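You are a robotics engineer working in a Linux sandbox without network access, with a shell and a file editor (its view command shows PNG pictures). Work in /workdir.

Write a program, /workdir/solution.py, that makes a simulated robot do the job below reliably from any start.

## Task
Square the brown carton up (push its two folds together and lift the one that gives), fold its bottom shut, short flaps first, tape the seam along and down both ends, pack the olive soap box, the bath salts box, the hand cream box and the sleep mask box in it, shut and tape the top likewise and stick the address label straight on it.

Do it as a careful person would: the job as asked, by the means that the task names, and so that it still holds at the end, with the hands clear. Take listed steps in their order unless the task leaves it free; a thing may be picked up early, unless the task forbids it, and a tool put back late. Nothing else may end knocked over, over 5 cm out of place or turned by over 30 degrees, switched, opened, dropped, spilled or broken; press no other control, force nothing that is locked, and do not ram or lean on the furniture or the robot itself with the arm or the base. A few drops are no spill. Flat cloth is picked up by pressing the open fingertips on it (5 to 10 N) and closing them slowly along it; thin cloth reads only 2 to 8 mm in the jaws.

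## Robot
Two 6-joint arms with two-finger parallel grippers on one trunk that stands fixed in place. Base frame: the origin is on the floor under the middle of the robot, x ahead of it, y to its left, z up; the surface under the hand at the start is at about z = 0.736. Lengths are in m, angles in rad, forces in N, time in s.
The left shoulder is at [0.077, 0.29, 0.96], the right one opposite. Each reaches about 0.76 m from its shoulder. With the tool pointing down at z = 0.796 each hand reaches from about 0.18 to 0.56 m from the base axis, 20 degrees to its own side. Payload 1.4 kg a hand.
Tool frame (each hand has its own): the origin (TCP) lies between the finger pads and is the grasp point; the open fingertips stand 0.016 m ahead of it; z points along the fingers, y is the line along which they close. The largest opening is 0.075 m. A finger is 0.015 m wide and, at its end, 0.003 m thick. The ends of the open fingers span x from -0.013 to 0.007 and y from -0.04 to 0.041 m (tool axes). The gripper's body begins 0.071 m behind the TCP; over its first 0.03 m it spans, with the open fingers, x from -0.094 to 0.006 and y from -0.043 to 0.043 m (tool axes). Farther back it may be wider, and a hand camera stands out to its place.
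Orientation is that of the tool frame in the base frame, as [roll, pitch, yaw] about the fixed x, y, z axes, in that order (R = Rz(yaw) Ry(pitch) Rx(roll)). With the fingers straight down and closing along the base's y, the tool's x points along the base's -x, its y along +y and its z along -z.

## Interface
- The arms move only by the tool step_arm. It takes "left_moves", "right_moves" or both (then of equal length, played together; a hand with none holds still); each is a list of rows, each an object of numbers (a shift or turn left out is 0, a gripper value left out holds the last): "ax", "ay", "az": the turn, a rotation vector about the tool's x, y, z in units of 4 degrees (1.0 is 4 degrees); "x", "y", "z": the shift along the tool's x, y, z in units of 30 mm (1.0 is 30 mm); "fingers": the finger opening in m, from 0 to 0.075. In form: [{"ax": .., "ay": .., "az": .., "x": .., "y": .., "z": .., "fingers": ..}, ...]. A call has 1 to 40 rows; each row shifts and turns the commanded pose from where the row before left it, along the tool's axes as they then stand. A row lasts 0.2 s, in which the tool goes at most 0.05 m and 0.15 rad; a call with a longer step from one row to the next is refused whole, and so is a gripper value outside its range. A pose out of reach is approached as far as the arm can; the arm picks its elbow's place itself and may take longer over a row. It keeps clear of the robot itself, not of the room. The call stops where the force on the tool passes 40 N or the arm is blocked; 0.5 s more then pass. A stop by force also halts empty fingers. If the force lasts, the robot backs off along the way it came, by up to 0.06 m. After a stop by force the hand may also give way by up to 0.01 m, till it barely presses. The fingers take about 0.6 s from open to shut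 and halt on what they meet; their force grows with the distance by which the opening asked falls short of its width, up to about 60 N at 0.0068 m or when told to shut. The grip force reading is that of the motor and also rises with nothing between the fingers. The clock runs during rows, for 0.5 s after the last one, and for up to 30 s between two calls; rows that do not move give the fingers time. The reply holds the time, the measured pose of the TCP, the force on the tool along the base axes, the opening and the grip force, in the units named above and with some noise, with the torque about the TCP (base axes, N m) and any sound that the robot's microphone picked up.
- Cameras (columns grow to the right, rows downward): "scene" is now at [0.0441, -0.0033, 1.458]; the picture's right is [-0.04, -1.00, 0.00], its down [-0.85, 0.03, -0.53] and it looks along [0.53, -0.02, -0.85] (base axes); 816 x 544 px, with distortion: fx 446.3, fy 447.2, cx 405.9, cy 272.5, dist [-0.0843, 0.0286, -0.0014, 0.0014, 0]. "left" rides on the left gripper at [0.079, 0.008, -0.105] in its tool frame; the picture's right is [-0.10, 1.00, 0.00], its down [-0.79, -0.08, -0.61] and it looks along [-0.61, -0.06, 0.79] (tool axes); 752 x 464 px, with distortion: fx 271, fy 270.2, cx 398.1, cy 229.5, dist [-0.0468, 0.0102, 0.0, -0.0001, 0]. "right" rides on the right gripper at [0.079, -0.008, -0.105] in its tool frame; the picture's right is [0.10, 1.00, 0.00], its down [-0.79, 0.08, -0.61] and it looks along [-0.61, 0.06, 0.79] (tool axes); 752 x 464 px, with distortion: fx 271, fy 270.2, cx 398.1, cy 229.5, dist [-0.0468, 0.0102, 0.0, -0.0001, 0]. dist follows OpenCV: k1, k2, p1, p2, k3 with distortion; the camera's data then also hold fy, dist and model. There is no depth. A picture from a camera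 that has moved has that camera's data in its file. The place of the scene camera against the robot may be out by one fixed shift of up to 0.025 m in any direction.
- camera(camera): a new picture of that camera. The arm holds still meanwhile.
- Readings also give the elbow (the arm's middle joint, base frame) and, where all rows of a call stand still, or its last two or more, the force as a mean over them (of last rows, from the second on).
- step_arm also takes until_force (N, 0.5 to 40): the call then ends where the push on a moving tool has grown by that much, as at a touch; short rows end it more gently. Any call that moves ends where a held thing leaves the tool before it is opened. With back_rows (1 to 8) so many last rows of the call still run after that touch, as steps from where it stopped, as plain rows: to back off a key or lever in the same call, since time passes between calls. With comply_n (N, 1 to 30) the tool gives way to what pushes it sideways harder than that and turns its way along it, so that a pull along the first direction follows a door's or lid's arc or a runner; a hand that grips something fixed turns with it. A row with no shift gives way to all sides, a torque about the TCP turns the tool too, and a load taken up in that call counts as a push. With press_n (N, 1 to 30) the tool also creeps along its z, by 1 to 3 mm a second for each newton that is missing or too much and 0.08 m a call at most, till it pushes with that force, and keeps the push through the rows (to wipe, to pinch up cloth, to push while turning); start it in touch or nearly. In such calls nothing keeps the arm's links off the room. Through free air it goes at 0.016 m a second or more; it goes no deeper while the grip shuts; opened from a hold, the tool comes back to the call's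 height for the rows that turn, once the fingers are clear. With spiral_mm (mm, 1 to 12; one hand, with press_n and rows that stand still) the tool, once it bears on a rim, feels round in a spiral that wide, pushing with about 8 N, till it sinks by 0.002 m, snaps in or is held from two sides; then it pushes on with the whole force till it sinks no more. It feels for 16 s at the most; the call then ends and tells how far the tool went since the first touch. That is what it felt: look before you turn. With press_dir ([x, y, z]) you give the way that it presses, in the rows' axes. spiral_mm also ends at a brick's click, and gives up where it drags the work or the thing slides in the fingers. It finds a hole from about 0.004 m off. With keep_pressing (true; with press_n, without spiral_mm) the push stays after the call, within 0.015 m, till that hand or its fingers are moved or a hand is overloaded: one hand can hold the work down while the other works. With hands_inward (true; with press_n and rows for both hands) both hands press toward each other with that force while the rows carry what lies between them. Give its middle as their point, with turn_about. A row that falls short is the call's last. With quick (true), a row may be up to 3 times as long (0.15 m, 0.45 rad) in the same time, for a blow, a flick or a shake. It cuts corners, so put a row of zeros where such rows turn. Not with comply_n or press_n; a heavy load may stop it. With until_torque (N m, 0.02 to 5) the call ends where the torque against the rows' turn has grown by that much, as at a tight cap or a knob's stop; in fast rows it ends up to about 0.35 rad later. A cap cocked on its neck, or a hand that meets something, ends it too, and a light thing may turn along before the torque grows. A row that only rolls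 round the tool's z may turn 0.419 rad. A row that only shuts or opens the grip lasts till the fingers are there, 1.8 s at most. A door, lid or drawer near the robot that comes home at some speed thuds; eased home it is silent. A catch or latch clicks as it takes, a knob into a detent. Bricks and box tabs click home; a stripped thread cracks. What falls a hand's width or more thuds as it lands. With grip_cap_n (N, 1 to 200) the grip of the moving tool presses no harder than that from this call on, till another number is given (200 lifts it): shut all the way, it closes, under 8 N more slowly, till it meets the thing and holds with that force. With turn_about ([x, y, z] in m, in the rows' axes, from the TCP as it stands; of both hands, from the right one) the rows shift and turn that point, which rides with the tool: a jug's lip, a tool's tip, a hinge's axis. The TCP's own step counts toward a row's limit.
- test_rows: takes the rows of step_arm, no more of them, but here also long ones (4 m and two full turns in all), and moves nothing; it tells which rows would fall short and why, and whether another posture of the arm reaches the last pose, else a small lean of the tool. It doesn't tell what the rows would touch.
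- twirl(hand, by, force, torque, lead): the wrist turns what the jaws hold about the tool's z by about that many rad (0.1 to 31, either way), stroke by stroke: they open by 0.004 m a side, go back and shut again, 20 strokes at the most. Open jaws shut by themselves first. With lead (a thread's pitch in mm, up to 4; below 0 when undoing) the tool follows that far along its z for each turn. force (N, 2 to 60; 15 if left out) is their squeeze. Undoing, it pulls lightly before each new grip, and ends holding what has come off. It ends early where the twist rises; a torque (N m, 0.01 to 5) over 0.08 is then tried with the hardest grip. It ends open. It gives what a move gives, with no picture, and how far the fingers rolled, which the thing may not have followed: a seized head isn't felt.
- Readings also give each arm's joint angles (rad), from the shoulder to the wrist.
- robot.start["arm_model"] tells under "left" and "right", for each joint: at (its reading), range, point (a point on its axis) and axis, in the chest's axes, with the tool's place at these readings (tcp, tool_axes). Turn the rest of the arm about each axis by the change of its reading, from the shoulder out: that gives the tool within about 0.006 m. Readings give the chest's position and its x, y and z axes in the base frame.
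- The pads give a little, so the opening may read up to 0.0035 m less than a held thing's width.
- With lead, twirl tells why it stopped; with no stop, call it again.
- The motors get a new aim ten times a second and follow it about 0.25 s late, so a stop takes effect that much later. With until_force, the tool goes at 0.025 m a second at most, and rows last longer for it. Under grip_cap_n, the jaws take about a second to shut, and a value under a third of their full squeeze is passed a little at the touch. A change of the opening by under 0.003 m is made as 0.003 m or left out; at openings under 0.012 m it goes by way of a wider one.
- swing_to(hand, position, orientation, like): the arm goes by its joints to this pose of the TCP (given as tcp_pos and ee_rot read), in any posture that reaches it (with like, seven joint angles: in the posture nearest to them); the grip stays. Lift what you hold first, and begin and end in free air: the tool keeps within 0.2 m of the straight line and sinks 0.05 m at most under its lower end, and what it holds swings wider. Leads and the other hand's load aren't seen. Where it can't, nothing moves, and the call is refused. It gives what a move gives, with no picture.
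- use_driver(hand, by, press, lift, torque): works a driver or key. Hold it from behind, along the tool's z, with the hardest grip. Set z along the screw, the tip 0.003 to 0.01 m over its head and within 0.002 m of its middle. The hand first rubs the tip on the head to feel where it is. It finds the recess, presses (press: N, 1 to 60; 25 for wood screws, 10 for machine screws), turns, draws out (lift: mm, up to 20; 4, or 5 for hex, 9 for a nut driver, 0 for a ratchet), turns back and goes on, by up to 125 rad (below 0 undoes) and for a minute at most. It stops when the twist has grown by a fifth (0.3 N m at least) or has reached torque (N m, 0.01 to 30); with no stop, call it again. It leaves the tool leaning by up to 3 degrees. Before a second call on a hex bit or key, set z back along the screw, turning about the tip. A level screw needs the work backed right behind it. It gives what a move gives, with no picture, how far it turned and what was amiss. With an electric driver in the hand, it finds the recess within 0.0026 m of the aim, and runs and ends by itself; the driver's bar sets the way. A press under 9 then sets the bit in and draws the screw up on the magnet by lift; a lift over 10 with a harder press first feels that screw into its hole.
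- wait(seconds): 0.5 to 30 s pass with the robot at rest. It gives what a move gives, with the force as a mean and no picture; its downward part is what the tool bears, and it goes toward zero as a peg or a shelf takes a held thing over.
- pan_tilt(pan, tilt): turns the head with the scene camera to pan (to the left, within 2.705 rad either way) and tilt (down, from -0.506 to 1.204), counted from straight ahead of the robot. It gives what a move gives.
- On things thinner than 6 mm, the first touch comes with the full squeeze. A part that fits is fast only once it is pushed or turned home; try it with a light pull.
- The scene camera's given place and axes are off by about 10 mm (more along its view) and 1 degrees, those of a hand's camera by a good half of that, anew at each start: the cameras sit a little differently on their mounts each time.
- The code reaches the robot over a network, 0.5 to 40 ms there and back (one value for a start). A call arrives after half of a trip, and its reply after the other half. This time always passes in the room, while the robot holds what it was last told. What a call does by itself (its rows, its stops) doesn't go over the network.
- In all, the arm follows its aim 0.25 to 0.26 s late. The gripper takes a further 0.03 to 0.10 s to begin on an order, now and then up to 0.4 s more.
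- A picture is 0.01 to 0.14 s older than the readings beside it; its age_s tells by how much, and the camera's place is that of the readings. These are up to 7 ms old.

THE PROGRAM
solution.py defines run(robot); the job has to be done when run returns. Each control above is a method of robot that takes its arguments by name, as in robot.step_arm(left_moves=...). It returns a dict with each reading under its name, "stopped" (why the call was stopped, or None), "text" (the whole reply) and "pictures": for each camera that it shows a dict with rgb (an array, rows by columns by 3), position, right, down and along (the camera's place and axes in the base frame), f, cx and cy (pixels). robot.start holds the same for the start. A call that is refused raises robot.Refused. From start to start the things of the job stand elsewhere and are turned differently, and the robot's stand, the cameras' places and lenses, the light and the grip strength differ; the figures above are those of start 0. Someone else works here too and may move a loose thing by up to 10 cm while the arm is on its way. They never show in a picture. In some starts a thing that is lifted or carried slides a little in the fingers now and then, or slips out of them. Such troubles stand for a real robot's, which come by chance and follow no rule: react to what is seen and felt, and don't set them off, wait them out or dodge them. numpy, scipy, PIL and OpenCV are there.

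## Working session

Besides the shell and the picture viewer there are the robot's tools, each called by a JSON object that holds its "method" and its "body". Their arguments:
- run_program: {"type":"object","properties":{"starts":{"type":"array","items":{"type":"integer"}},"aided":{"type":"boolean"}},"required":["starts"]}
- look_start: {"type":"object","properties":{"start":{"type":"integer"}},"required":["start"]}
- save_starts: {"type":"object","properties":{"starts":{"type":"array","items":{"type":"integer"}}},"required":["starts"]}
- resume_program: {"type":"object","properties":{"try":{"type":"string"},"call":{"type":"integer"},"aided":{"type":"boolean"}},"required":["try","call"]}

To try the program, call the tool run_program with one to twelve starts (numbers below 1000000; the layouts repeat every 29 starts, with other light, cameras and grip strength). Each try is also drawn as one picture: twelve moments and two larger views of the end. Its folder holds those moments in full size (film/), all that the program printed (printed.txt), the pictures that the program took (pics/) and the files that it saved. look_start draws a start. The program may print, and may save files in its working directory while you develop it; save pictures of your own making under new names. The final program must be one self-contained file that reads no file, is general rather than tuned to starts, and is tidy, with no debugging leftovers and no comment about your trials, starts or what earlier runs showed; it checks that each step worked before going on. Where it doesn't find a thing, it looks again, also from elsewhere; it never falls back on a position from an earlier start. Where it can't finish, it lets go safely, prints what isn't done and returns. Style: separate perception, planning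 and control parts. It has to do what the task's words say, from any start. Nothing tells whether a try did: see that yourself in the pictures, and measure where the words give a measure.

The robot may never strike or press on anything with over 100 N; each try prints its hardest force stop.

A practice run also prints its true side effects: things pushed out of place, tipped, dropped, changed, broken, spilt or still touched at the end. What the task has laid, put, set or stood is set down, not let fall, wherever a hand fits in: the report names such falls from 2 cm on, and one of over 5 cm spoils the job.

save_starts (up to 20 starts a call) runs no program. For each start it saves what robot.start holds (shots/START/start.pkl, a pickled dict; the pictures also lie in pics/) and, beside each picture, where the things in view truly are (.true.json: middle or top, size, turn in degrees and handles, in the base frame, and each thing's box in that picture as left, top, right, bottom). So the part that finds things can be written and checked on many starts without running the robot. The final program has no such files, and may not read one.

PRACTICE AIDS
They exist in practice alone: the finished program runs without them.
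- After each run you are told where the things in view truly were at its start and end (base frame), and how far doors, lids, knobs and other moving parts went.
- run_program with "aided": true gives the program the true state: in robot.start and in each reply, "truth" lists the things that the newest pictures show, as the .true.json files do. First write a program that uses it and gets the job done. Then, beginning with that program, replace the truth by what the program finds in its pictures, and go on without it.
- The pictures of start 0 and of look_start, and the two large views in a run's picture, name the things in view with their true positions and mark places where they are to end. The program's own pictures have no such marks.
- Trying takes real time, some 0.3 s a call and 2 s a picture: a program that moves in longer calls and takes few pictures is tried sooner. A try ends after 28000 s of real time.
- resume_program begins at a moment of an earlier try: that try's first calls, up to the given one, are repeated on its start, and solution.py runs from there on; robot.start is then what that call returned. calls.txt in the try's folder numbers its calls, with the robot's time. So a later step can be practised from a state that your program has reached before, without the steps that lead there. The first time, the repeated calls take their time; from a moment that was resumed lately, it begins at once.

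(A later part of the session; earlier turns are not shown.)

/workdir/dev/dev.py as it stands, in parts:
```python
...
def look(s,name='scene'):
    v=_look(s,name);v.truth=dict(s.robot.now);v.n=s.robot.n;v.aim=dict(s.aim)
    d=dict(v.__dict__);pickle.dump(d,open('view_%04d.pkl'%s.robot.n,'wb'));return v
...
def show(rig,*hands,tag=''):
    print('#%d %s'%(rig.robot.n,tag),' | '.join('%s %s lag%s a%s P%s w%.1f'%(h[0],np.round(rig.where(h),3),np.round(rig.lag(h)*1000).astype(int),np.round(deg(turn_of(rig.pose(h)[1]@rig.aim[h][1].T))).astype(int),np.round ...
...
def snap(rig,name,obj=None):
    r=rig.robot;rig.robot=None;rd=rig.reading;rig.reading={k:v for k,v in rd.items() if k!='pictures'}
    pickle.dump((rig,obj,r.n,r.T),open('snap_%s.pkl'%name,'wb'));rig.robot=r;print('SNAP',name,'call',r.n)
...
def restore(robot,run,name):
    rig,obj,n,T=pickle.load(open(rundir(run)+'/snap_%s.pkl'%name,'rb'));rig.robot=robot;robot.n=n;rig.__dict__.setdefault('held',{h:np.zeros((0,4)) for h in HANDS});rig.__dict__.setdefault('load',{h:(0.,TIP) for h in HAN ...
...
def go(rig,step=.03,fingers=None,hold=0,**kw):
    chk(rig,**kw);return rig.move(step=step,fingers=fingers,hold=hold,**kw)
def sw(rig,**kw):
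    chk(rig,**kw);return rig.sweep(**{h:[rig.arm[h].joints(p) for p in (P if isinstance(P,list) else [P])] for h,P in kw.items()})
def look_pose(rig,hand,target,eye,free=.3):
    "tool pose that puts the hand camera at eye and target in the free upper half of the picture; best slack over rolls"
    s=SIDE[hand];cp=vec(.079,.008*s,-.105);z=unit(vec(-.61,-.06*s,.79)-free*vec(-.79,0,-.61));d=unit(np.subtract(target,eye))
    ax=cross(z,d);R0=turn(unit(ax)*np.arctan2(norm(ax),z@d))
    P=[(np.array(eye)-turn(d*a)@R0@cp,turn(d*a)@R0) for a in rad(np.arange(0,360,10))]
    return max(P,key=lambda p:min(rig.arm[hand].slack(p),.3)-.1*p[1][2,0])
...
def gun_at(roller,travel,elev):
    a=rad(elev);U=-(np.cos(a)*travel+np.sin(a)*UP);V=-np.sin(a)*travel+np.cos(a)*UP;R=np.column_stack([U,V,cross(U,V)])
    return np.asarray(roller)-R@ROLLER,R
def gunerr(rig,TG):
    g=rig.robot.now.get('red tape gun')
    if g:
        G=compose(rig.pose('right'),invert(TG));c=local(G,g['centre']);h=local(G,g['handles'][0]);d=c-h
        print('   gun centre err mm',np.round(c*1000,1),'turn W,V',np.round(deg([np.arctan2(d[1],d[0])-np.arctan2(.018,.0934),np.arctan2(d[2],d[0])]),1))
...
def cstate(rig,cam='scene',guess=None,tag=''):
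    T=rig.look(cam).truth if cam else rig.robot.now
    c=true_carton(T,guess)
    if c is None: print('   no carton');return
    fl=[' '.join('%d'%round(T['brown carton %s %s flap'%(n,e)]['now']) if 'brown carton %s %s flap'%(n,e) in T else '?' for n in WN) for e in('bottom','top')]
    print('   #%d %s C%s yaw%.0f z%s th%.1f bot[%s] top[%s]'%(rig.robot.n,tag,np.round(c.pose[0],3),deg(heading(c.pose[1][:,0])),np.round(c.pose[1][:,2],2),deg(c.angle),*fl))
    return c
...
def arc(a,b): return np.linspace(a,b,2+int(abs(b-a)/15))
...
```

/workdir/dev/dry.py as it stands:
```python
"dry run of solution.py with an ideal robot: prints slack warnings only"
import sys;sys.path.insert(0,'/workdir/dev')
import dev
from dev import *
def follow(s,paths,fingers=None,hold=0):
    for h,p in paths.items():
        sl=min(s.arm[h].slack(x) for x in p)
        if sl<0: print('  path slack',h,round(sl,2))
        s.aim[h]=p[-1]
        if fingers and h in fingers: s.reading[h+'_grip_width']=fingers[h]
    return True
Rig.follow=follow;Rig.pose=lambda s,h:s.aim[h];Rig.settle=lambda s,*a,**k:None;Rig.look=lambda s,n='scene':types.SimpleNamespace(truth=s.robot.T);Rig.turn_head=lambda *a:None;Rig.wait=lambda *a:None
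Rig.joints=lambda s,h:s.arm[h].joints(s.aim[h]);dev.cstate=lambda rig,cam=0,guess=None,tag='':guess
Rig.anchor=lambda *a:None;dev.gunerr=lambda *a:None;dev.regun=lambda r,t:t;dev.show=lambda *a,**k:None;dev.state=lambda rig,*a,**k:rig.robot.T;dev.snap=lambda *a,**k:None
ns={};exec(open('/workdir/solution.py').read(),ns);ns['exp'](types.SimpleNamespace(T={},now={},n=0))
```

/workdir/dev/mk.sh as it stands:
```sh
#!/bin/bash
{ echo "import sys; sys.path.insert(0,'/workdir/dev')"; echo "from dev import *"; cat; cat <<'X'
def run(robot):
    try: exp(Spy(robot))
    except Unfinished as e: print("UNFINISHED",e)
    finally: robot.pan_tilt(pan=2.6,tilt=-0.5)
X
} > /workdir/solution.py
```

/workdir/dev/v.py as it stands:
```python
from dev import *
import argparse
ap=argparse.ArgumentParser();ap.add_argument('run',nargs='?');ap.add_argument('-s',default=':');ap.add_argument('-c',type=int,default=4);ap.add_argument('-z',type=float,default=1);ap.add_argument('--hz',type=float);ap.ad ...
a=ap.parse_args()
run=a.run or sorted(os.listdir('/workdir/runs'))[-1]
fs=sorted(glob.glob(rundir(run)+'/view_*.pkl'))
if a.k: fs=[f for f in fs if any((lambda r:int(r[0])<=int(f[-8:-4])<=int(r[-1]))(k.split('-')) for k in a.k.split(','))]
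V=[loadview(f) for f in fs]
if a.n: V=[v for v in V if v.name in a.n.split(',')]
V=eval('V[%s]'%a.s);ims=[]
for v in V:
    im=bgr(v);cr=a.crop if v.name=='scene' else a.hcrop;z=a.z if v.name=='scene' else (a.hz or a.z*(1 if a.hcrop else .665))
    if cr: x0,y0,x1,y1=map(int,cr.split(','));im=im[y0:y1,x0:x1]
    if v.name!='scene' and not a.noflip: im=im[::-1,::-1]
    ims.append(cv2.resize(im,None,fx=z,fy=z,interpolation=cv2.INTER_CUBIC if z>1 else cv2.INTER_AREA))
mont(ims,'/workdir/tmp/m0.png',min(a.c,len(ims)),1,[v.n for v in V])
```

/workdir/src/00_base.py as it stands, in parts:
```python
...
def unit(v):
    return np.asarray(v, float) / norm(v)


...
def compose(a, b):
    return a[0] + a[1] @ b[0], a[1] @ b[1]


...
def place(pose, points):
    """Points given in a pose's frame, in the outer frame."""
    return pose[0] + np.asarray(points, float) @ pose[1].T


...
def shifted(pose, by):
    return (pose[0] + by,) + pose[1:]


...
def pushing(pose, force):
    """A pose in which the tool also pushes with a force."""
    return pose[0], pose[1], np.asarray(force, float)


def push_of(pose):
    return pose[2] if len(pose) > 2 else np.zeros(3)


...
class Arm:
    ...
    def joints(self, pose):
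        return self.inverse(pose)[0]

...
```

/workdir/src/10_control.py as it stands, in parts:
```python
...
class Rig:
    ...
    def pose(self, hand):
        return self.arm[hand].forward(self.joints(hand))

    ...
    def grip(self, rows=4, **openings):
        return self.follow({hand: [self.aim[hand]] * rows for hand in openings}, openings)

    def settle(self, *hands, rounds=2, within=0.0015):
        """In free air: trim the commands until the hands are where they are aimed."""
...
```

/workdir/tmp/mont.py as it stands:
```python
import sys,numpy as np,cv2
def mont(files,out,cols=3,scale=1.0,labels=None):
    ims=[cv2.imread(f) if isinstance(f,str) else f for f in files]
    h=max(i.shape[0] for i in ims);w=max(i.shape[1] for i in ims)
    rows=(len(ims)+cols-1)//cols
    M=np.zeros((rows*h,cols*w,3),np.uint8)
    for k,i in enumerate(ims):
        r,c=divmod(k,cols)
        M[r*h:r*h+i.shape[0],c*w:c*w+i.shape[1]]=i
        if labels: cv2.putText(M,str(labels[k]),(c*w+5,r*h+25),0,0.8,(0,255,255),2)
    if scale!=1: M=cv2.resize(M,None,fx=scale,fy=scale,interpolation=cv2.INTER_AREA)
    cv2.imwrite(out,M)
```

View /workdir/tmp/m0.png

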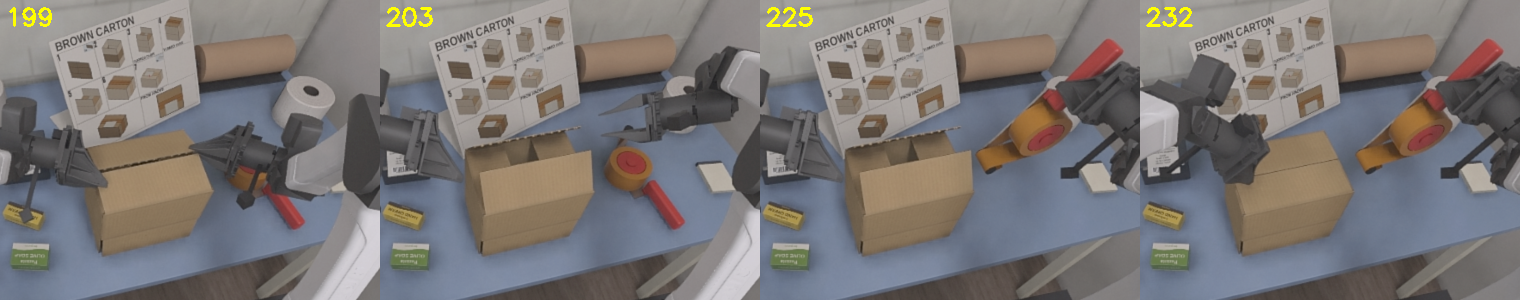

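```bash
cd /workdir && dev/mk.sh <<'E'
def exp(robot):
    rig,(F,c,TG)=restore(robot,'039','ready');table=F[0][2];tr=-c.pose[1][:,0]
    def st(cam=None): show(rig);return cstate(rig,cam,guess=c)
    def W(depth,e,N,gap=0): return pushing(compose(gun_at(place(c.pose,(.114+.0125+gap,0,.0525-depth)),tr,e),TG),N*tr)
    def K(a,e,N,s=1):
        n=vec(s*np.cos(rad(a)),0,np.sin(rad(a)));return pushing(compose(gun_at(place(c.pose,vec(s*.11,0,.0485)+.0165*n),tr,e),TG),-N*c.pose[1]@n)
    def Tp(x,e,N): return pushing(compose(gun_at(place(c.pose,(x,0,.065)),tr,e),TG),-N*UP)
    L=rig.aim['left']
    go(rig,right=W(.055,112,0,.012),step=.015);rig.settle('right');st()
    go(rig,right=W(.055,112,6),left=pushing(L,-12*UP-4*tr),step=.005,hold=3);st('scene')
    go(rig,right=W(.01,112,6),step=.006);st('scene');rig.look('right');print(robot.now.keys())
    go(rig,right=[K(a,112-a/6,5) for a in arc(0,90)]+[Tp(.07,95,7)],left=L,step=.006);st('scene');rig.look('left');gunerr(rig,TG)
    snap(rig,'top',(F,c,TG))
E
python3 dev/dry.py
```

```text
dict_keys([])
```

{"method": "resume_program", "body": {"try": "039_start14", "call": 232, "aided": true}}

```text
start 14: the program ran to its end; ended at 470 s after 12 calls; force stops 0; side effects: supply carton back bottom is still touched; supply carton front bottom is still touched; tape gun is still touched; picture: runs/040_start14/film.png
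truly, at the start (base frame, m): brown carton middle [0.415, -0.135, 0.743], turned -92.0 degrees; olive soap box middle [0.365, 0.076, 0.757], turned 79.0 degrees; brown carton inside top [0.371, -0.133, 0.824], turned -92.0 degrees; bath salts box middle [0.437, 0.221, 0.763], turned 77.0 degrees; hand cream box middle [0.474, 0.082, 0.757], turned 60.0 degrees; sleep mask box middle [0.337, 0.208, 0.755], turned 159.0 degrees; address label middle [0.608, 0.067, 0.816], turned -90.0 degrees; brown carton left bottom flap middle [0.329, -0.101, 0.749], turned to 0.0 degrees (shut 90.0, open 0.0); brown carton front bottom flap middle [0.324, -0.131, 0.743], turned to 0.0 degrees (shut 90.0, open 0.0); brown carton left wall middle [0.416, -0.104, 0.749], turned to 2.0 degrees (shut 90.0, open 0.0); brown carton back bottom flap middle [0.318, -0.291, 0.752], turned to 0.0 degrees (shut 90.0, open 0.0); brown carton back wall middle [0.409, -0.294, 0.752], turned to 178.0 degrees (shut 90.0, open 0.0); brown carton left top flap middle [0.504, -0.108, 0.749], turned to 0.0 degrees (shut 90.0, open 0.0); twine spool middle [0.407, 0.32, 0.786], turned -87.0 degrees; brown carton front top flap middle [0.507, -0.138, 0.743], turned to 0.0 degrees (shut 90.0, open 0.0); brown carton back top flap middle [0.5, -0.298, 0.752], turned to 0.0 degrees (shut 90.0, open 0.0)
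truly, at the end (base frame, m): brown carton middle [0.352, -0.184, 0.874], turned -87.0 degrees; brown carton inside top [0.434, -0.179, 0.918], turned -87.0 degrees; brown carton left bottom flap middle [0.429, -0.111, 0.92], turned to 90.0 degrees (shut 90.0, open 0.0); brown carton left wall middle [0.428, -0.071, 0.872], turned to 87.9 degrees (shut 90.0, open 0.0); red tape gun middle [0.43, -0.352, 1.023], turned -165.0 degrees; brown carton front bottom flap middle [0.393, -0.182, 0.924], turned to 90.3 degrees (shut 90.0, open 0.0); brown carton back bottom flap middle [0.475, -0.183, 0.924], turned to 90.3 degrees (shut 90.0, open 0.0); brown carton back wall middle [0.516, -0.181, 0.874], turned to 92.1 degrees (shut 90.0, open 0.0); brown carton left top flap middle [0.428, -0.072, 0.785], turned to -0.1 degrees (shut 90.0, open 0.0); brown carton front top flap middle [0.352, -0.185, 0.782], turned to 0.3 degrees (shut 90.0, open 0.0); brown carton right wall middle [0.44, -0.295, 0.875], turned to 87.9 degrees (shut 90.0, open 0.0); leaflet middle [0.801, -0.246, 0.874], turned -68.0 degrees
truly, parts that move: brown carton left bottom flap turns from 90 (shut) to 0 (open) degrees: 0 at the start, 0 to 108.5 on the way, 90 at the end; brown carton front bottom flap turns from 90 (shut) to 0 (open) degrees: 0 at the start, -0.7 to 90.3 on the way, 90.3 at the end; brown carton left wall turns from 90 (shut) to 0 (open) degrees: 2 at the start, 2 to 89.4 on the way, 87.9 at the end; brown carton back bottom flap turns from 90 (shut) to 0 (open) degrees: 0 at the start, -0.8 to 90.3 on the way, 90.3 at the end; brown carton back wall turns from 90 (shut) to 0 (open) degrees: 178 at the start, 90.6 to 178 on the way, 92.1 at the end; brown carton left top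 flap turns from 90 (shut) to 0 (open) degrees: 0 at the start, -0.1 to 0 on the way, -0.1 at the end; brown carton front top flap turns from 90 (shut) to 0 (open) degrees: 0 at the start, -1.6 to 0.9 on the way, 0.3 at the end; brown carton back top flap turns from 90 (shut) to 0 (open) degrees: 0 at the start, 0 to 1.8 on the way, 1.5 at the end
#235  l [ 0.43  -0.109  0.927] lag[-1  3  2] a[ 1 -1  0] P[ -1   1 -10] w34.0 | r [ 0.448 -0.324  0.871] lag[0 1 1] a[0 0 0] P[ 0  0 -1] w21.8
   #235  C[ 0.437 -0.186  0.872] yaw-85 z[0. 0. 1.] th87.6 bot[90 90 90 90] top[0 ? ? 0]
  #236 heard: rip
#236  l [ 0.428 -0.11   0.927] lag[-3  1  2] a[ 1 -1  0] P[  0  -3 -10] w34.4 | r [ 0.444 -0.311  0.872] lag[-3  1  2] a[0 0 0] P[ 2  7 -2] w21.8
   #237  C[ 0.437 -0.186  0.872] yaw-85 z[0. 0. 1.] th87.6 bot[90 90 90 90] top[0 ? ? 0]
  #238 heard: rip
#238  l [ 0.428 -0.11   0.927] lag[-3  1  2] a[ 1 -1  0] P[  0  -3 -10] w34.4 | r [ 0.443 -0.311  0.909] lag[-4  2 -6] a[1 1 0] P[-1  6  0] w21.8
   #239  C[ 0.437 -0.186  0.872] yaw-85 z[0. 0. 1.] th87.6 bot[90 90 90 90] top[0 ? ? 0]
dict_keys(['brown carton', 'olive soap box', 'brown carton inside', 'bath salts box', 'hand cream box', 'sleep mask box', 'address label', 'brown carton left bottom flap', 'brown carton left wall', 'red tape gun', 'brown carton front bottom flap', 'brown carton back bottom flap', 'brown carton back wall', 'brown carton left top flap', 'brown carton right bottom flap', 'brown carton front top flap'])
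#241  l [ 0.428 -0.105  0.927] lag[-3  6  2] a[1 0 0] P[  0  -1 -11] w34.4 | r [ 0.405 -0.308  0.882] lag[-38 -52 -56] a[-8 10 -4] P[ 0  4 -1] w21.8
   #242  C[ 0.434 -0.183  0.874] yaw-87 z[-0.    0.01  1.  ] th87.9 bot[90 90 90 90] top[0 ? ? 0]
   gun centre err mm [-0.4  0.8 -0.2] turn W,V [-0.8  0.3]
SNAP top call 243
```

```bash
cd /workdir; python3 dev/v.py -c 3 -n scene -z 2 --crop 380,120,620,330
```

```text
(no output)
```

View /workdir/tmp/m0.png

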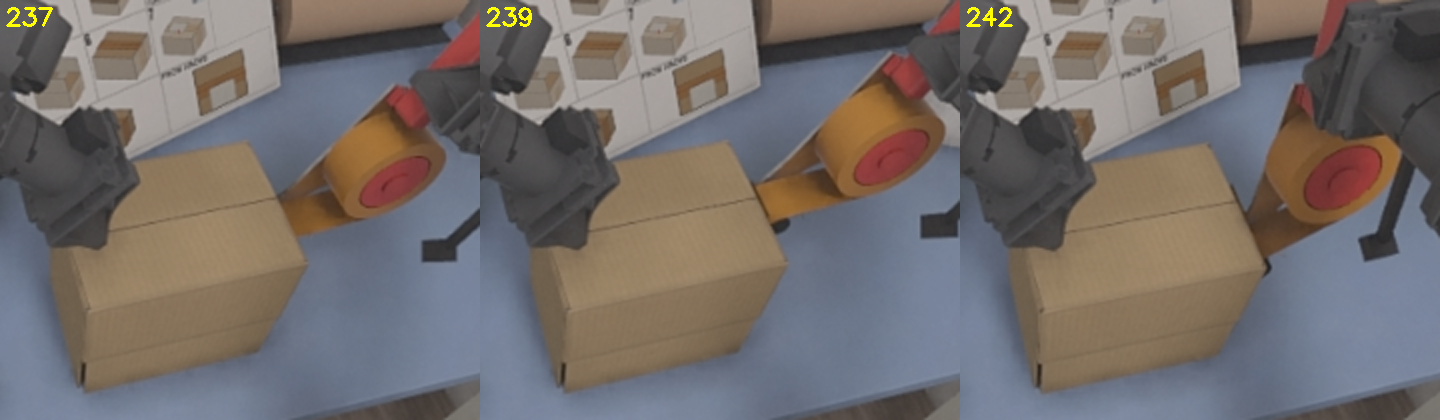

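```bash
cd /workdir; python3 dev/v.py -c 2 -n left,right --hz 1; grep -a -c . runs/040*/calls.txt; tail -12 runs/040*/calls.txt | cut -c1-150
```

```text
244
233 456.2 s step_arm
234 457.0 s step_arm
235 457.8 s step_arm
236 459.5 s step_arm
237 459.6 s camera
238 461.7 s step_arm
239 461.8 s camera
240 461.8 s camera
241 467.2 s step_arm
242 467.2 s camera
243 467.2 s camera
244 470.1 s pan_tilt
```

View /workdir/tmp/m0.png

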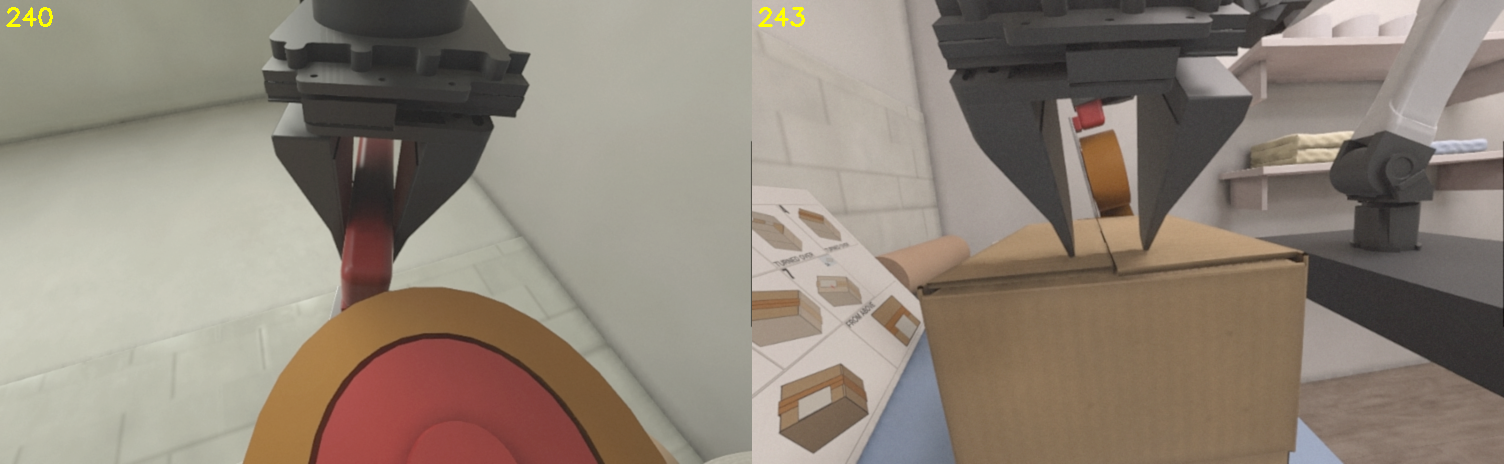

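```bash
cd /workdir && cat >> dev/dev.py <<'E'
def track(rig,h,poses,step=.008,gain=.7,quiet=False,**other):
    go(rig,step=step,**{h:poses},**other);P=rig.aim[h];n=unit(P[2]) if norm(push_of(P)) else np.zeros(3)
    want=shifted(P,n*(rig.lag(h)@n));rig.trim[h]=np.clip(rig.trim[h]+gain*(rig.arm[h].joints(want)-rig.joints(h)),-.25,.25)
    if not quiet: show(rig,h)
class Taper:
    def __init__(s,c,TG): s.c,s.TG,s.tr=c,TG,-c.pose[1][:,0]
    def at(s,p,e,F): return pushing(compose(gun_at(place(s.c.pose,p),s.tr,e),s.TG),s.c.pose[1]@F)
    def W(s,depth,e,N,gap=0,side=1): return s.at((side*(.1265+gap),0,.0525-depth),e,-side*N*X)
    def K(s,a,e,N,side=1):
        n=vec(side*np.cos(rad(a)),0,np.sin(rad(a)));return s.at(vec(side*.107,0,.0455)+.0195*n,e,-N*n)
    def T(s,x,e,N): return s.at((x,0,.065),e,-N*UP)
E
dev/mk.sh <<'E'
def exp(robot):
    rig,(F,c,TG)=restore(robot,'039','ready');table=F[0][2];t=Taper(c,TG);h='right'
    def st(cam=None): return cstate(rig,cam,guess=c)
    L=rig.aim['left']
    go(rig,right=t.W(.055,108,0,.012),step=.015);rig.settle('right')
    track(rig,h,t.W(.055,108,5),left=pushing(L,-12*UP-3*t.tr));track(rig,h,t.W(.03,108,5));track(rig,h,t.W(.012,108,4));track(rig,h,t.K(20,106,2),left=L)
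    track(rig,h,[t.K(a,100,1.5) for a in (45,70,90)]);track(rig,h,t.T(.085,95,5));st('scene');track(rig,h,t.T(.06,90,10))
    go(rig,left=shifted(L[:2],t.tr*.06+UP*.04));st();sw(rig,left=look_pose(rig,'left',place(c.pose,(-.11,0,.03)),place(c.pose,(-.33,-.03,.08))));rig.look('left')
    for x in (.02,-.03,-.08): track(rig,h,t.T(x,75+x*200,8))
    st('scene');snap(rig,'top',(F,c,TG))
    track(rig,h,t.T(-.105,50,3));track(rig,h,[t.K(a,45,1.5,-1) for a in (70,45,20)]);st()
    for d in (.015,.035,.055): track(rig,h,t.W(d,35,2,0,-1));st()
    rig.look();rig.look('left');snap(rig,'down',(F,c,TG))
    for e in (45,55,65,75): track(rig,h,t.W(.055,e,1,0,-1));st()
    rig.look('left')
E
python3 dev/dry.py
```

```text
(no output)
```

{"method": "resume_program", "body": {"try": "039_start14", "call": 232, "aided": true}}

```text
start 14: the program ran to its end; ended at 484 s after 22 calls; force stops 0; side effects: tape gun is still touched; picture: runs/041_start14/film.png
truly, at the start (base frame, m): brown carton middle [0.415, -0.135, 0.743], turned -92.0 degrees; olive soap box middle [0.365, 0.076, 0.757], turned 79.0 degrees; brown carton inside top [0.371, -0.133, 0.824], turned -92.0 degrees; bath salts box middle [0.437, 0.221, 0.763], turned 77.0 degrees; hand cream box middle [0.474, 0.082, 0.757], turned 60.0 degrees; sleep mask box middle [0.337, 0.208, 0.755], turned 159.0 degrees; address label middle [0.608, 0.067, 0.816], turned -90.0 degrees; brown carton left bottom flap middle [0.329, -0.101, 0.749], turned to 0.0 degrees (shut 90.0, open 0.0); brown carton front bottom flap middle [0.324, -0.131, 0.743], turned to 0.0 degrees (shut 90.0, open 0.0); brown carton left wall middle [0.416, -0.104, 0.749], turned to 2.0 degrees (shut 90.0, open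 0.0); brown carton back bottom flap middle [0.318, -0.291, 0.752], turned to 0.0 degrees (shut 90.0, open 0.0); brown carton back wall middle [0.409, -0.294, 0.752], turned to 178.0 degrees (shut 90.0, open 0.0); brown carton left top flap middle [0.504, -0.108, 0.749], turned to 0.0 degrees (shut 90.0, open 0.0); twine spool middle [0.407, 0.32, 0.786], turned -87.0 degrees; brown carton front top flap middle [0.507, -0.138, 0.743], turned to 0.0 degrees (shut 90.0, open 0.0); brown carton back top flap middle [0.5, -0.298, 0.752], turned to 0.0 degrees (shut 90.0, open 0.0)
truly, at the end (base frame, m): brown carton middle [0.353, -0.185, 0.872], turned -85.0 degrees; red tape gun middle [0.425, -0.042, 1.08], turned -85.0 degrees; brown carton left wall middle [0.426, -0.07, 0.872], turned to 87.6 degrees (shut 90.0, open 0.0); brown carton left bottom flap middle [0.428, -0.111, 0.919], turned to 90.0 degrees (shut 90.0, open 0.0); brown carton front bottom flap middle [0.394, -0.182, 0.923], turned to 90.3 degrees (shut 90.0, open 0.0); brown carton left top flap middle [0.426, -0.07, 0.785], turned to -0.1 degrees (shut 90.0, open 0.0); brown carton back bottom flap middle [0.476, -0.182, 0.923], turned to 90.3 degrees (shut 90.0, open 0.0); brown carton back wall middle [0.517, -0.178, 0.872], turned to 92.4 degrees (shut 90.0, open 0.0); brown carton front top flap middle [0.354, -0.185, 0.781], turned to 0.6 degrees (shut 90.0, open 0.0); brown carton back top flap middle [0.516, -0.178, 0.781], turned to 0.8 degrees (shut 90.0, open 0.0)
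truly, parts that move: brown carton left bottom flap turns from 90 (shut) to 0 (open) degrees: 0 at the start, 0 to 90 on the way, 90 at the end; brown carton front bottom flap turns from 90 (shut) to 0 (open) degrees: 0 at the start, 0 to 90.3 on the way, 90.3 at the end; brown carton left wall turns from 90 (shut) to 0 (open) degrees: 2 at the start, 2 to 87.6 on the way, 87.6 at the end; brown carton back bottom flap turns from 90 (shut) to 0 (open) degrees: 0 at the start, 0 to 90.3 on the way, 90.3 at the end; brown carton back wall turns from 90 (shut) to 0 (open) degrees: 178 at the start, 92.4 to 178 on the way, 92.4 at the end; brown carton left top flap turns from 90 (shut) to 0 (open) degrees: 0 at the start, -0.1 to 0 on the way, -0.1 at the end; brown carton front top flap turns from 90 (shut) to 0 (open) degrees: 0 at the start, 0 to 0.6 on the way, 0.6 at the end; brown carton back top flap turns from 90 (shut) to 0 (open) degrees: 0 at the start, 0 to 0.8 on the way, 0.8 at the end
#236  r [ 0.442 -0.311  0.872] lag[-5  1  2] a[1 0 0] P[ 4  7 -3] w21.8
  #237 heard: rip
#237  r [ 0.446 -0.311  0.89 ] lag[ 0  2 -5] a[0 1 0] P[ 0  5 -1] w21.8
  #238 heard: rip
#238  r [ 0.448 -0.311  0.912] lag[ 1  2 -2] a[0 0 0] P[-1  4  0] w21.8
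#239  r [ 0.445 -0.309  0.926] lag[-2  2  1] a[0 0 1] P[ 1  2 -2] w21.8
#240  r [ 0.447 -0.296  0.936] lag[ 2 -3 -1] a[-1  0  0] P[ 0  0 -1] w21.8
  #241 heard: rip
#241  r [ 0.444 -0.275  0.936] lag[ 0 -4 -2] a[-1  0  0] P[ 0  1 -5] w21.8
   #242  C[ 0.437 -0.186  0.872] yaw-86 z[-0.  0.  1.] th87.6 bot[90 90 90 90] top[0 ? ? 0]
  #243 heard: rip
#243  r [ 0.442 -0.253  0.936] lag[ 0 -7 -1] a[-1  0 -1] P[  0   1 -10] w21.8
   #244  C[ 0.435 -0.182  0.872] yaw-85 z[-0.  0.  1.] th87.6 bot[90 90 90 90] top[1 ? ? 0]
  #247 heard: rip
#247  r [ 0.438 -0.201  0.936] lag[-1  5 -1] a[1 0 0] P[-1  0 -7] w21.8
  #248 heard: rip, rip
#248  r [ 0.433 -0.156  0.936] lag[-2  0 -1] a[0 0 0] P[ 1  0 -8] w21.8
  #249 heard: rip
#249  r [ 0.431 -0.11   0.936] lag[ 0 -4 -1] a[-1  0  0] P[-1  1 -8] w21.8
   #250  C[ 0.435 -0.182  0.872] yaw-85 z[ 0. -0.  1.] th87.6 bot[90 ? 90 90] top[1 ? 1 0]
SNAP top call 250
  #251 right hand out of reach, approached as far as the arm can: row 6 (row 6: the arm would meet the other arm; short by 0.007 m and 0.017 rad) | heard: rip
#252  l [ 0.413 -0.     0.959] lag[4 1 8] a[ 0 -1  0] P[0 0 0] w34.8 | r [ 0.431 -0.09   0.938] lag[ 1 -2  1] a[0 0 0] P[0 0 0] w21.8
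   #253  C[ 0.435 -0.182  0.872] yaw-85 z[-0. -0.  1.] th87.6 bot[90 90 90 90] top[1 ? 1 0]
UNFINISHED stopped
```

```bash
cd /workdir; python3 dev/v.py -c 3 -z 1.7 --crop 320,110,600,330 --hcrop 220,0,580,280 --hz 1.33
```

```text
(no output)
```

View /workdir/tmp/m0.png

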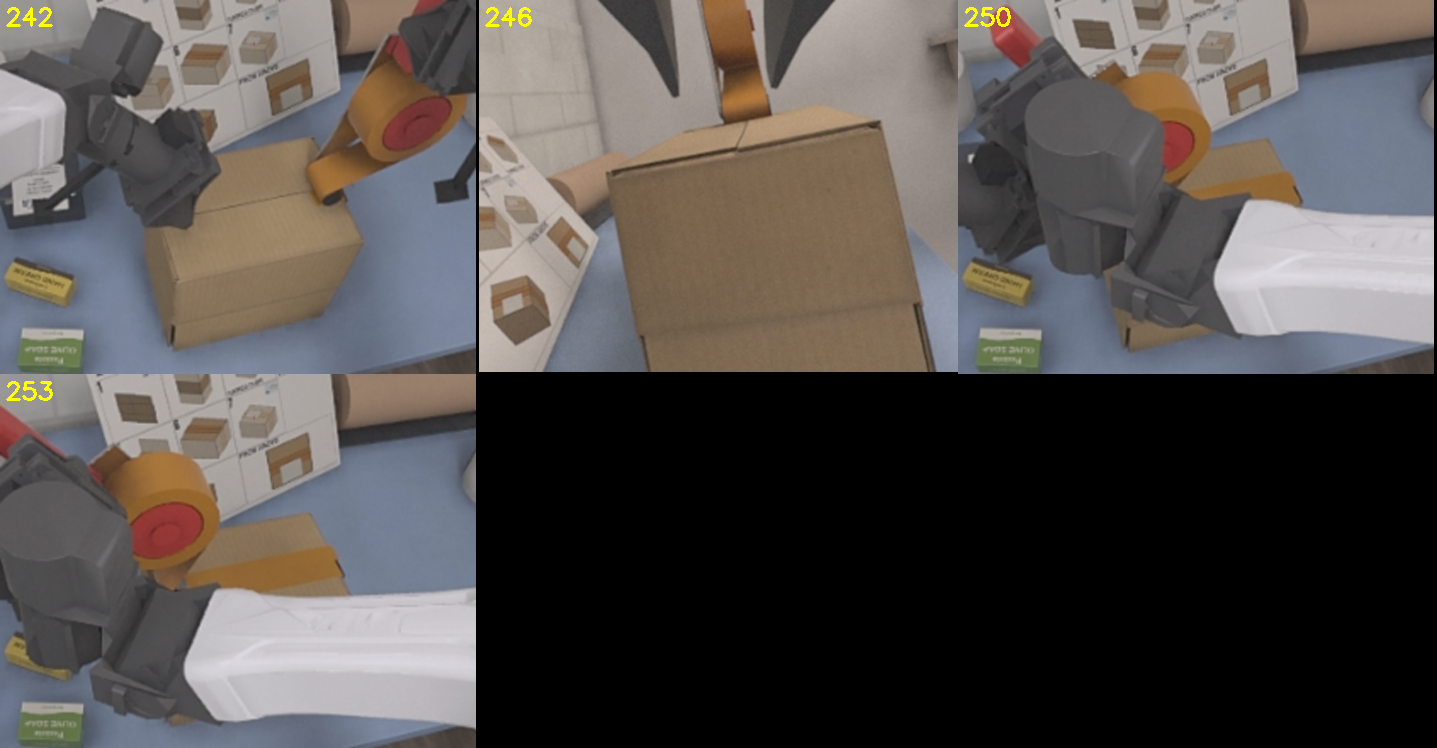

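```bash
cd /workdir; dev/mk.sh <<'E'
def exp(robot):
    rig,(F,c,TG)=restore(robot,'041','top');table=F[0][2];t=Taper(c,TG);h='right'
    def st(cam=None): return cstate(rig,cam,guess=c)
    sw(rig,left=look_pose(rig,'left',place(c.pose,(-.11,0,.03)),place(c.pose,(-.44,.06,.03))));rig.grip(left=.075);t.c=st()
    track(rig,h,t.T(-.105,50,3));track(rig,h,[t.K(a,48,1.5,-1) for a in (70,45,20)]);st()
    for d in (.015,.035,.055): track(rig,h,t.W(d,45,2,0,-1));st()
    rig.look();rig.look('left');snap(rig,'down',(F,c,TG))
    for e in (55,65,75): track(rig,h,t.W(.055,e,1,0,-1));st()
    rig.look('left')
E
python3 dev/dry.py
```

```text
(no output)
```

{"method": "resume_program", "body": {"try": "041_start14", "call": 250, "aided": true}}

```text
start 14: the program ran to its end; ended at 497 s after 14 calls; force stops 0; side effects: tape gun is still touched; picture: runs/042_start14/film.png
truly, at the start (base frame, m): brown carton middle [0.415, -0.135, 0.743], turned -92.0 degrees; olive soap box middle [0.365, 0.076, 0.757], turned 79.0 degrees; brown carton inside top [0.371, -0.133, 0.824], turned -92.0 degrees; bath salts box middle [0.437, 0.221, 0.763], turned 77.0 degrees; hand cream box middle [0.474, 0.082, 0.757], turned 60.0 degrees; sleep mask box middle [0.337, 0.208, 0.755], turned 159.0 degrees; address label middle [0.608, 0.067, 0.816], turned -90.0 degrees; brown carton left bottom flap middle [0.329, -0.101, 0.749], turned to 0.0 degrees (shut 90.0, open 0.0); brown carton front bottom flap middle [0.324, -0.131, 0.743], turned to 0.0 degrees (shut 90.0, open 0.0); brown carton left wall middle [0.416, -0.104, 0.749], turned to 2.0 degrees (shut 90.0, open 0.0); brown carton back bottom flap middle [0.318, -0.291, 0.752], turned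 to 0.0 degrees (shut 90.0, open 0.0); brown carton back wall middle [0.409, -0.294, 0.752], turned to 178.0 degrees (shut 90.0, open 0.0); brown carton left top flap middle [0.504, -0.108, 0.749], turned to 0.0 degrees (shut 90.0, open 0.0); twine spool middle [0.407, 0.32, 0.786], turned -87.0 degrees; brown carton front top flap middle [0.507, -0.138, 0.743], turned to 0.0 degrees (shut 90.0, open 0.0); brown carton back top flap middle [0.5, -0.298, 0.752], turned to 0.0 degrees (shut 90.0, open 0.0)
truly, at the end (base frame, m): brown carton middle [0.354, -0.217, 0.872], turned -83.0 degrees; olive soap box middle [0.365, 0.076, 0.757], turned 79.0 degrees; red tape gun middle [0.425, -0.069, 1.02], turned -82.0 degrees; brown carton left wall middle [0.422, -0.099, 0.872], turned to 87.6 degrees (shut 90.0, open 0.0); brown carton front bottom flap middle [0.394, -0.212, 0.923], turned to 90.3 degrees (shut 90.0, open 0.0); brown carton back bottom flap middle [0.476, -0.208, 0.923], turned to 90.3 degrees (shut 90.0, open 0.0); brown carton back wall middle [0.517, -0.204, 0.872], turned to 92.4 degrees (shut 90.0, open 0.0); brown carton left top flap middle [0.422, -0.099, 0.785], turned to -0.1 degrees (shut 90.0, open 0.0); toilet roll middle [0.628, 0.324, 0.792], turned 93.0 degrees; brown carton back top flap middle [0.516, -0.204, 0.781], turned to 0.8 degrees (shut 90.0, open 0.0); brown carton front top flap middle [0.354, -0.217, 0.781], turned to 0.6 degrees (shut 90.0, open 0.0); brown carton right top flap middle [0.448, -0.321, 0.785], turned to 0.2 degrees (shut 90.0, open 0.0); toilet roll middle [0.847, 0.167, 0.792], turned -127.0 degrees
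truly, parts that move: brown carton left bottom flap turns from 90 (shut) to 0 (open) degrees: 0 at the start, 0 to 90 on the way, 90 at the end; brown carton front bottom flap turns from 90 (shut) to 0 (open) degrees: 0 at the start, 0 to 90.3 on the way, 90.3 at the end; brown carton left wall turns from 90 (shut) to 0 (open) degrees: 2 at the start, 2 to 87.6 on the way, 87.6 at the end; brown carton back bottom flap turns from 90 (shut) to 0 (open) degrees: 0 at the start, 0 to 90.3 on the way, 90.3 at the end; brown carton back wall turns from 90 (shut) to 0 (open) degrees: 178 at the start, 92.4 to 178 on the way, 92.4 at the end; brown carton left top flap turns from 90 (shut) to 0 (open) degrees: 0 at the start, -0.1 to 0 on the way, -0.1 at the end; brown carton front top flap turns from 90 (shut) to 0 (open) degrees: 0 at the start, 0 to 0.6 on the way, 0.6 at the end; brown carton back top flap turns from 90 (shut) to 0 (open) degrees: 0 at the start, 0 to 0.8 on the way, 0.8 at the end
   #252  C[ 0.435 -0.182  0.872] yaw-85 z[-0.  0.  1.] th87.6 bot[90 ? 90 90] top[? ? ? 0]
  #253 heard: rip
#253  r [ 0.427 -0.069  0.936] lag[ 1  8 -2] a[1 0 1] P[ 0  0 -4] w21.8
#254  r [ 0.423 -0.068  0.922] lag[ -2 -11  -2] a[-1  1 -1] P[0 0 0] w21.8
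   #254  C[ 0.435 -0.191  0.872] yaw-85 z[-0.  0.  1.] th87.6 bot[90 ? 90 90] top[? ? ? 0]
#255  r [ 0.423 -0.072  0.909] lag[ -2 -17   0] a[-2  0 -1] P[0 0 0] w21.8
   #255  C[ 0.435 -0.196  0.872] yaw-84 z[-0.  0.  1.] th87.6 bot[90 ? 90 90] top[? ? ? 0]
#256  r [ 0.42  -0.077  0.893] lag[ -5 -22   3] a[-2  0 -1] P[ 2  0 -1] w21.8
   #256  C[ 0.435 -0.201  0.872] yaw-84 z[-0.  0.  1.] th87.6 bot[90 ? 90 90] top[? ? ? 0]
#257  r [ 0.422 -0.078  0.87 ] lag[ -2 -22   0] a[-1  0  0] P[ 2 -1 -2] w21.8
   #257  C[ 0.435 -0.201  0.872] yaw-84 z[-0.  0.  1.] th87.6 bot[90 ? 90 90] top[? ? ? 0]
SNAP down call 259
#260  r [ 0.431 -0.067  0.867] lag[  6 -11  -3] a[2 0 1] P[0 0 0] w21.8
   #260  C[ 0.435 -0.201  0.872] yaw-84 z[-0.  0.  1.] th87.6 bot[90 ? 90 90] top[? ? ? 0]
#261  r [ 0.426 -0.063  0.869] lag[ 1 -7 -1] a[1 0 1] P[0 0 0] w21.8
   #261  C[ 0.435 -0.201  0.872] yaw-83 z[-0.  0.  1.] th87.6 bot[90 ? 90 90] top[? ? ? 0]
#262  r [ 0.427 -0.06   0.873] lag[ 2 -5  3] a[ 1 -1  0] P[ 0  0 -1] w21.8
   #262  C[ 0.435 -0.21   0.872] yaw-83 z[-0.  0.  1.] th87.6 bot[90 ? 90 90] top[? ? ? 0]
```

```bash
cd /workdir; python3 dev/v.py -c 3 -z 1.7 --crop 280,110,560,330 --hcrop 220,0,580,280 --hz 1.33
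```

```text
(no output)
```

View /workdir/tmp/m0.png

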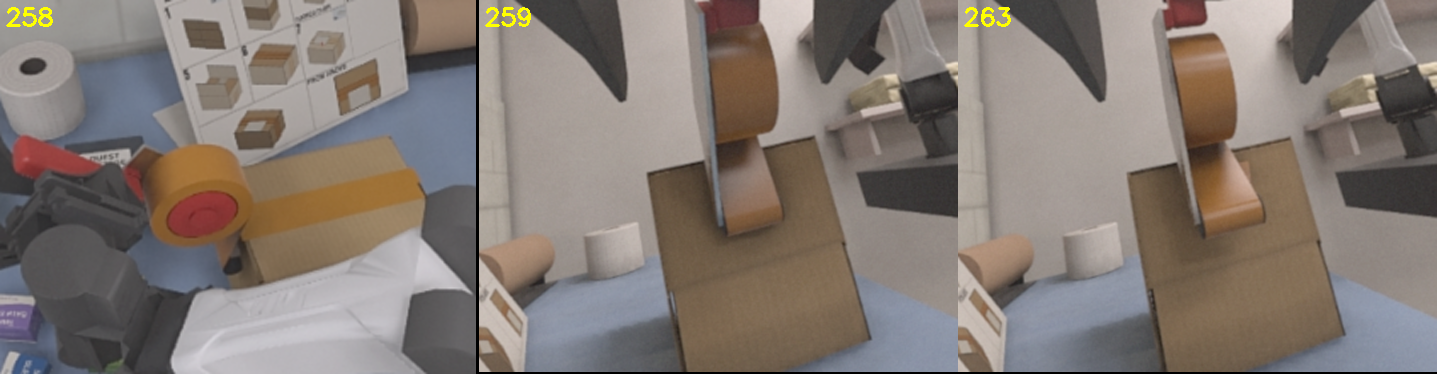

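```bash
cd /workdir && dev/mk.sh <<'E'
def exp(robot):
    rig,(F,c,TG)=restore(robot,'042','down');table=F[0][2];t=Taper(c,TG);h='right'
    def st(cam=None): return cstate(rig,cam,guess=c)
    t.c=c=st('scene')
    sw(rig,left=look_pose(rig,'left',place(c.pose,(-.12,0,.04)),place(c.pose,(-.33,.15,.05))));rig.look('left')
    for g in (.02,.05,.09):
        go(rig,right=t.W(.055-g*.5,45+g*400,0,g,-1),step=.008);show(rig,h);st('left')
    go(rig,right=t.W(-.06,90,0,.09,-1),step=.008);show(rig,h);st('left');rig.look()
E
python3 dev/dry.py
```

```text
!! slack left -0.19 [0.485 0.051 0.952] [  14.   54.   47.   98.   22. -128.]
  path slack left -0.19
```

{"method": "resume_program", "body": {"try": "042_start14", "call": 259, "aided": true}}

```text
start 14: the program ran to its end; ended at 502 s after 13 calls; force stops 0; side effects: tape gun is still touched; picture: runs/043_start14/film.png
truly, at the start (base frame, m): brown carton middle [0.415, -0.135, 0.743], turned -92.0 degrees; olive soap box middle [0.365, 0.076, 0.757], turned 79.0 degrees; brown carton inside top [0.371, -0.133, 0.824], turned -92.0 degrees; bath salts box middle [0.437, 0.221, 0.763], turned 77.0 degrees; hand cream box middle [0.474, 0.082, 0.757], turned 60.0 degrees; sleep mask box middle [0.337, 0.208, 0.755], turned 159.0 degrees; address label middle [0.608, 0.067, 0.816], turned -90.0 degrees; brown carton left bottom flap middle [0.329, -0.101, 0.749], turned to 0.0 degrees (shut 90.0, open 0.0); brown carton front bottom flap middle [0.324, -0.131, 0.743], turned to 0.0 degrees (shut 90.0, open 0.0); brown carton left wall middle [0.416, -0.104, 0.749], turned to 2.0 degrees (shut 90.0, open 0.0); brown carton back bottom flap middle [0.318, -0.291, 0.752], turned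 to 0.0 degrees (shut 90.0, open 0.0); brown carton back wall middle [0.409, -0.294, 0.752], turned to 178.0 degrees (shut 90.0, open 0.0); brown carton left top flap middle [0.504, -0.108, 0.749], turned to 0.0 degrees (shut 90.0, open 0.0); twine spool middle [0.407, 0.32, 0.786], turned -87.0 degrees; brown carton front top flap middle [0.507, -0.138, 0.743], turned to 0.0 degrees (shut 90.0, open 0.0); brown carton back top flap middle [0.5, -0.298, 0.752], turned to 0.0 degrees (shut 90.0, open 0.0)
truly, at the end (base frame, m): brown carton middle [0.353, -0.207, 0.872], turned -84.0 degrees; olive soap box middle [0.365, 0.076, 0.757], turned 79.0 degrees; red tape gun middle [0.413, -0.032, 1.121], turned 75.0 degrees; brown carton left wall middle [0.422, -0.09, 0.872], turned to 87.6 degrees (shut 90.0, open 0.0); brown carton left bottom flap middle [0.425, -0.131, 0.919], turned to 90.0 degrees (shut 90.0, open 0.0); brown carton left top flap middle [0.422, -0.09, 0.785], turned to -0.1 degrees (shut 90.0, open 0.0); brown carton back bottom flap middle [0.476, -0.2, 0.923], turned to 90.3 degrees (shut 90.0, open 0.0); brown carton back wall middle [0.516, -0.195, 0.872], turned to 92.4 degrees (shut 90.0, open 0.0); brown carton front bottom flap middle [0.393, -0.202, 0.923], turned to 90.3 degrees (shut 90.0, open 0.0); brown carton back top flap middle [0.516, -0.195, 0.781], turned to 0.8 degrees (shut 90.0, open 0.0)
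truly, parts that move: brown carton left bottom flap turns from 90 (shut) to 0 (open) degrees: 0 at the start, 0 to 90 on the way, 90 at the end; brown carton front bottom flap turns from 90 (shut) to 0 (open) degrees: 0 at the start, 0 to 90.3 on the way, 90.3 at the end; brown carton left wall turns from 90 (shut) to 0 (open) degrees: 2 at the start, 2 to 87.6 on the way, 87.6 at the end; brown carton back bottom flap turns from 90 (shut) to 0 (open) degrees: 0 at the start, 0 to 90.3 on the way, 90.3 at the end; brown carton back wall turns from 90 (shut) to 0 (open) degrees: 178 at the start, 92.4 to 178 on the way, 92.4 at the end; brown carton left top flap turns from 90 (shut) to 0 (open) degrees: 0 at the start, -0.1 to 0 on the way, -0.1 at the end; brown carton front top flap turns from 90 (shut) to 0 (open) degrees: 0 at the start, 0 to 0.6 on the way, 0.6 at the end; brown carton back top flap turns from 90 (shut) to 0 (open) degrees: 0 at the start, 0 to 0.8 on the way, 0.8 at the end
   #260  C[ 0.435 -0.201  0.872] yaw-84 z[-0.  0.  1.] th87.6 bot[90 ? 90 90] top[? ? ? 0]
!! slack left -0.0 [0.475 0.037 0.952] [  16.   48.   58.   85.   22. -117.]
#263  r [ 0.425 -0.053  0.874] lag[ 7  2 -6] a[ 4 -1  2] P[0 0 0] w21.8
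   #264  C[ 0.435 -0.201  0.872] yaw-83 z[-0.  0.  1.] th87.6 bot[90 ? 90 90] top[? ? 1 0]
#265  r [ 0.421 -0.022  0.892] lag[ 6  4 -3] a[ 4 -1  2] P[-1  0  0] w21.8
   #266  C[ 0.435 -0.201  0.872] yaw-83 z[-0.  0.  1.] th87.6 bot[90 ? 90 90] top[? ? 1 0]
  #267 heard: snap
#267  r [0.412 0.021 0.916] lag[2 7 2] a[ 4 -1  3] P[0 0 0] w21.8
   #268  C[ 0.435 -0.201  0.872] yaw-83 z[-0.  0.  1.] th87.6 bot[90 ? 90 90] top[? ? 1 0]
#269  r [0.412 0.021 0.987] lag[2 6 2] a[ 4 -1  3] P[-1  0  0] w21.8
   #270  C[ 0.435 -0.201  0.872] yaw-83 z[-0.  0.  1.] th87.6 bot[90 ? 90 90] top[? ? 1 0]
```

```bash
cd /workdir; python3 dev/v.py -c 3 -s 1: -z 1.7 --crop 280,110,560,330 --hcrop 180,0,540,280 --hz 1.33
```

```text
(no output)
```

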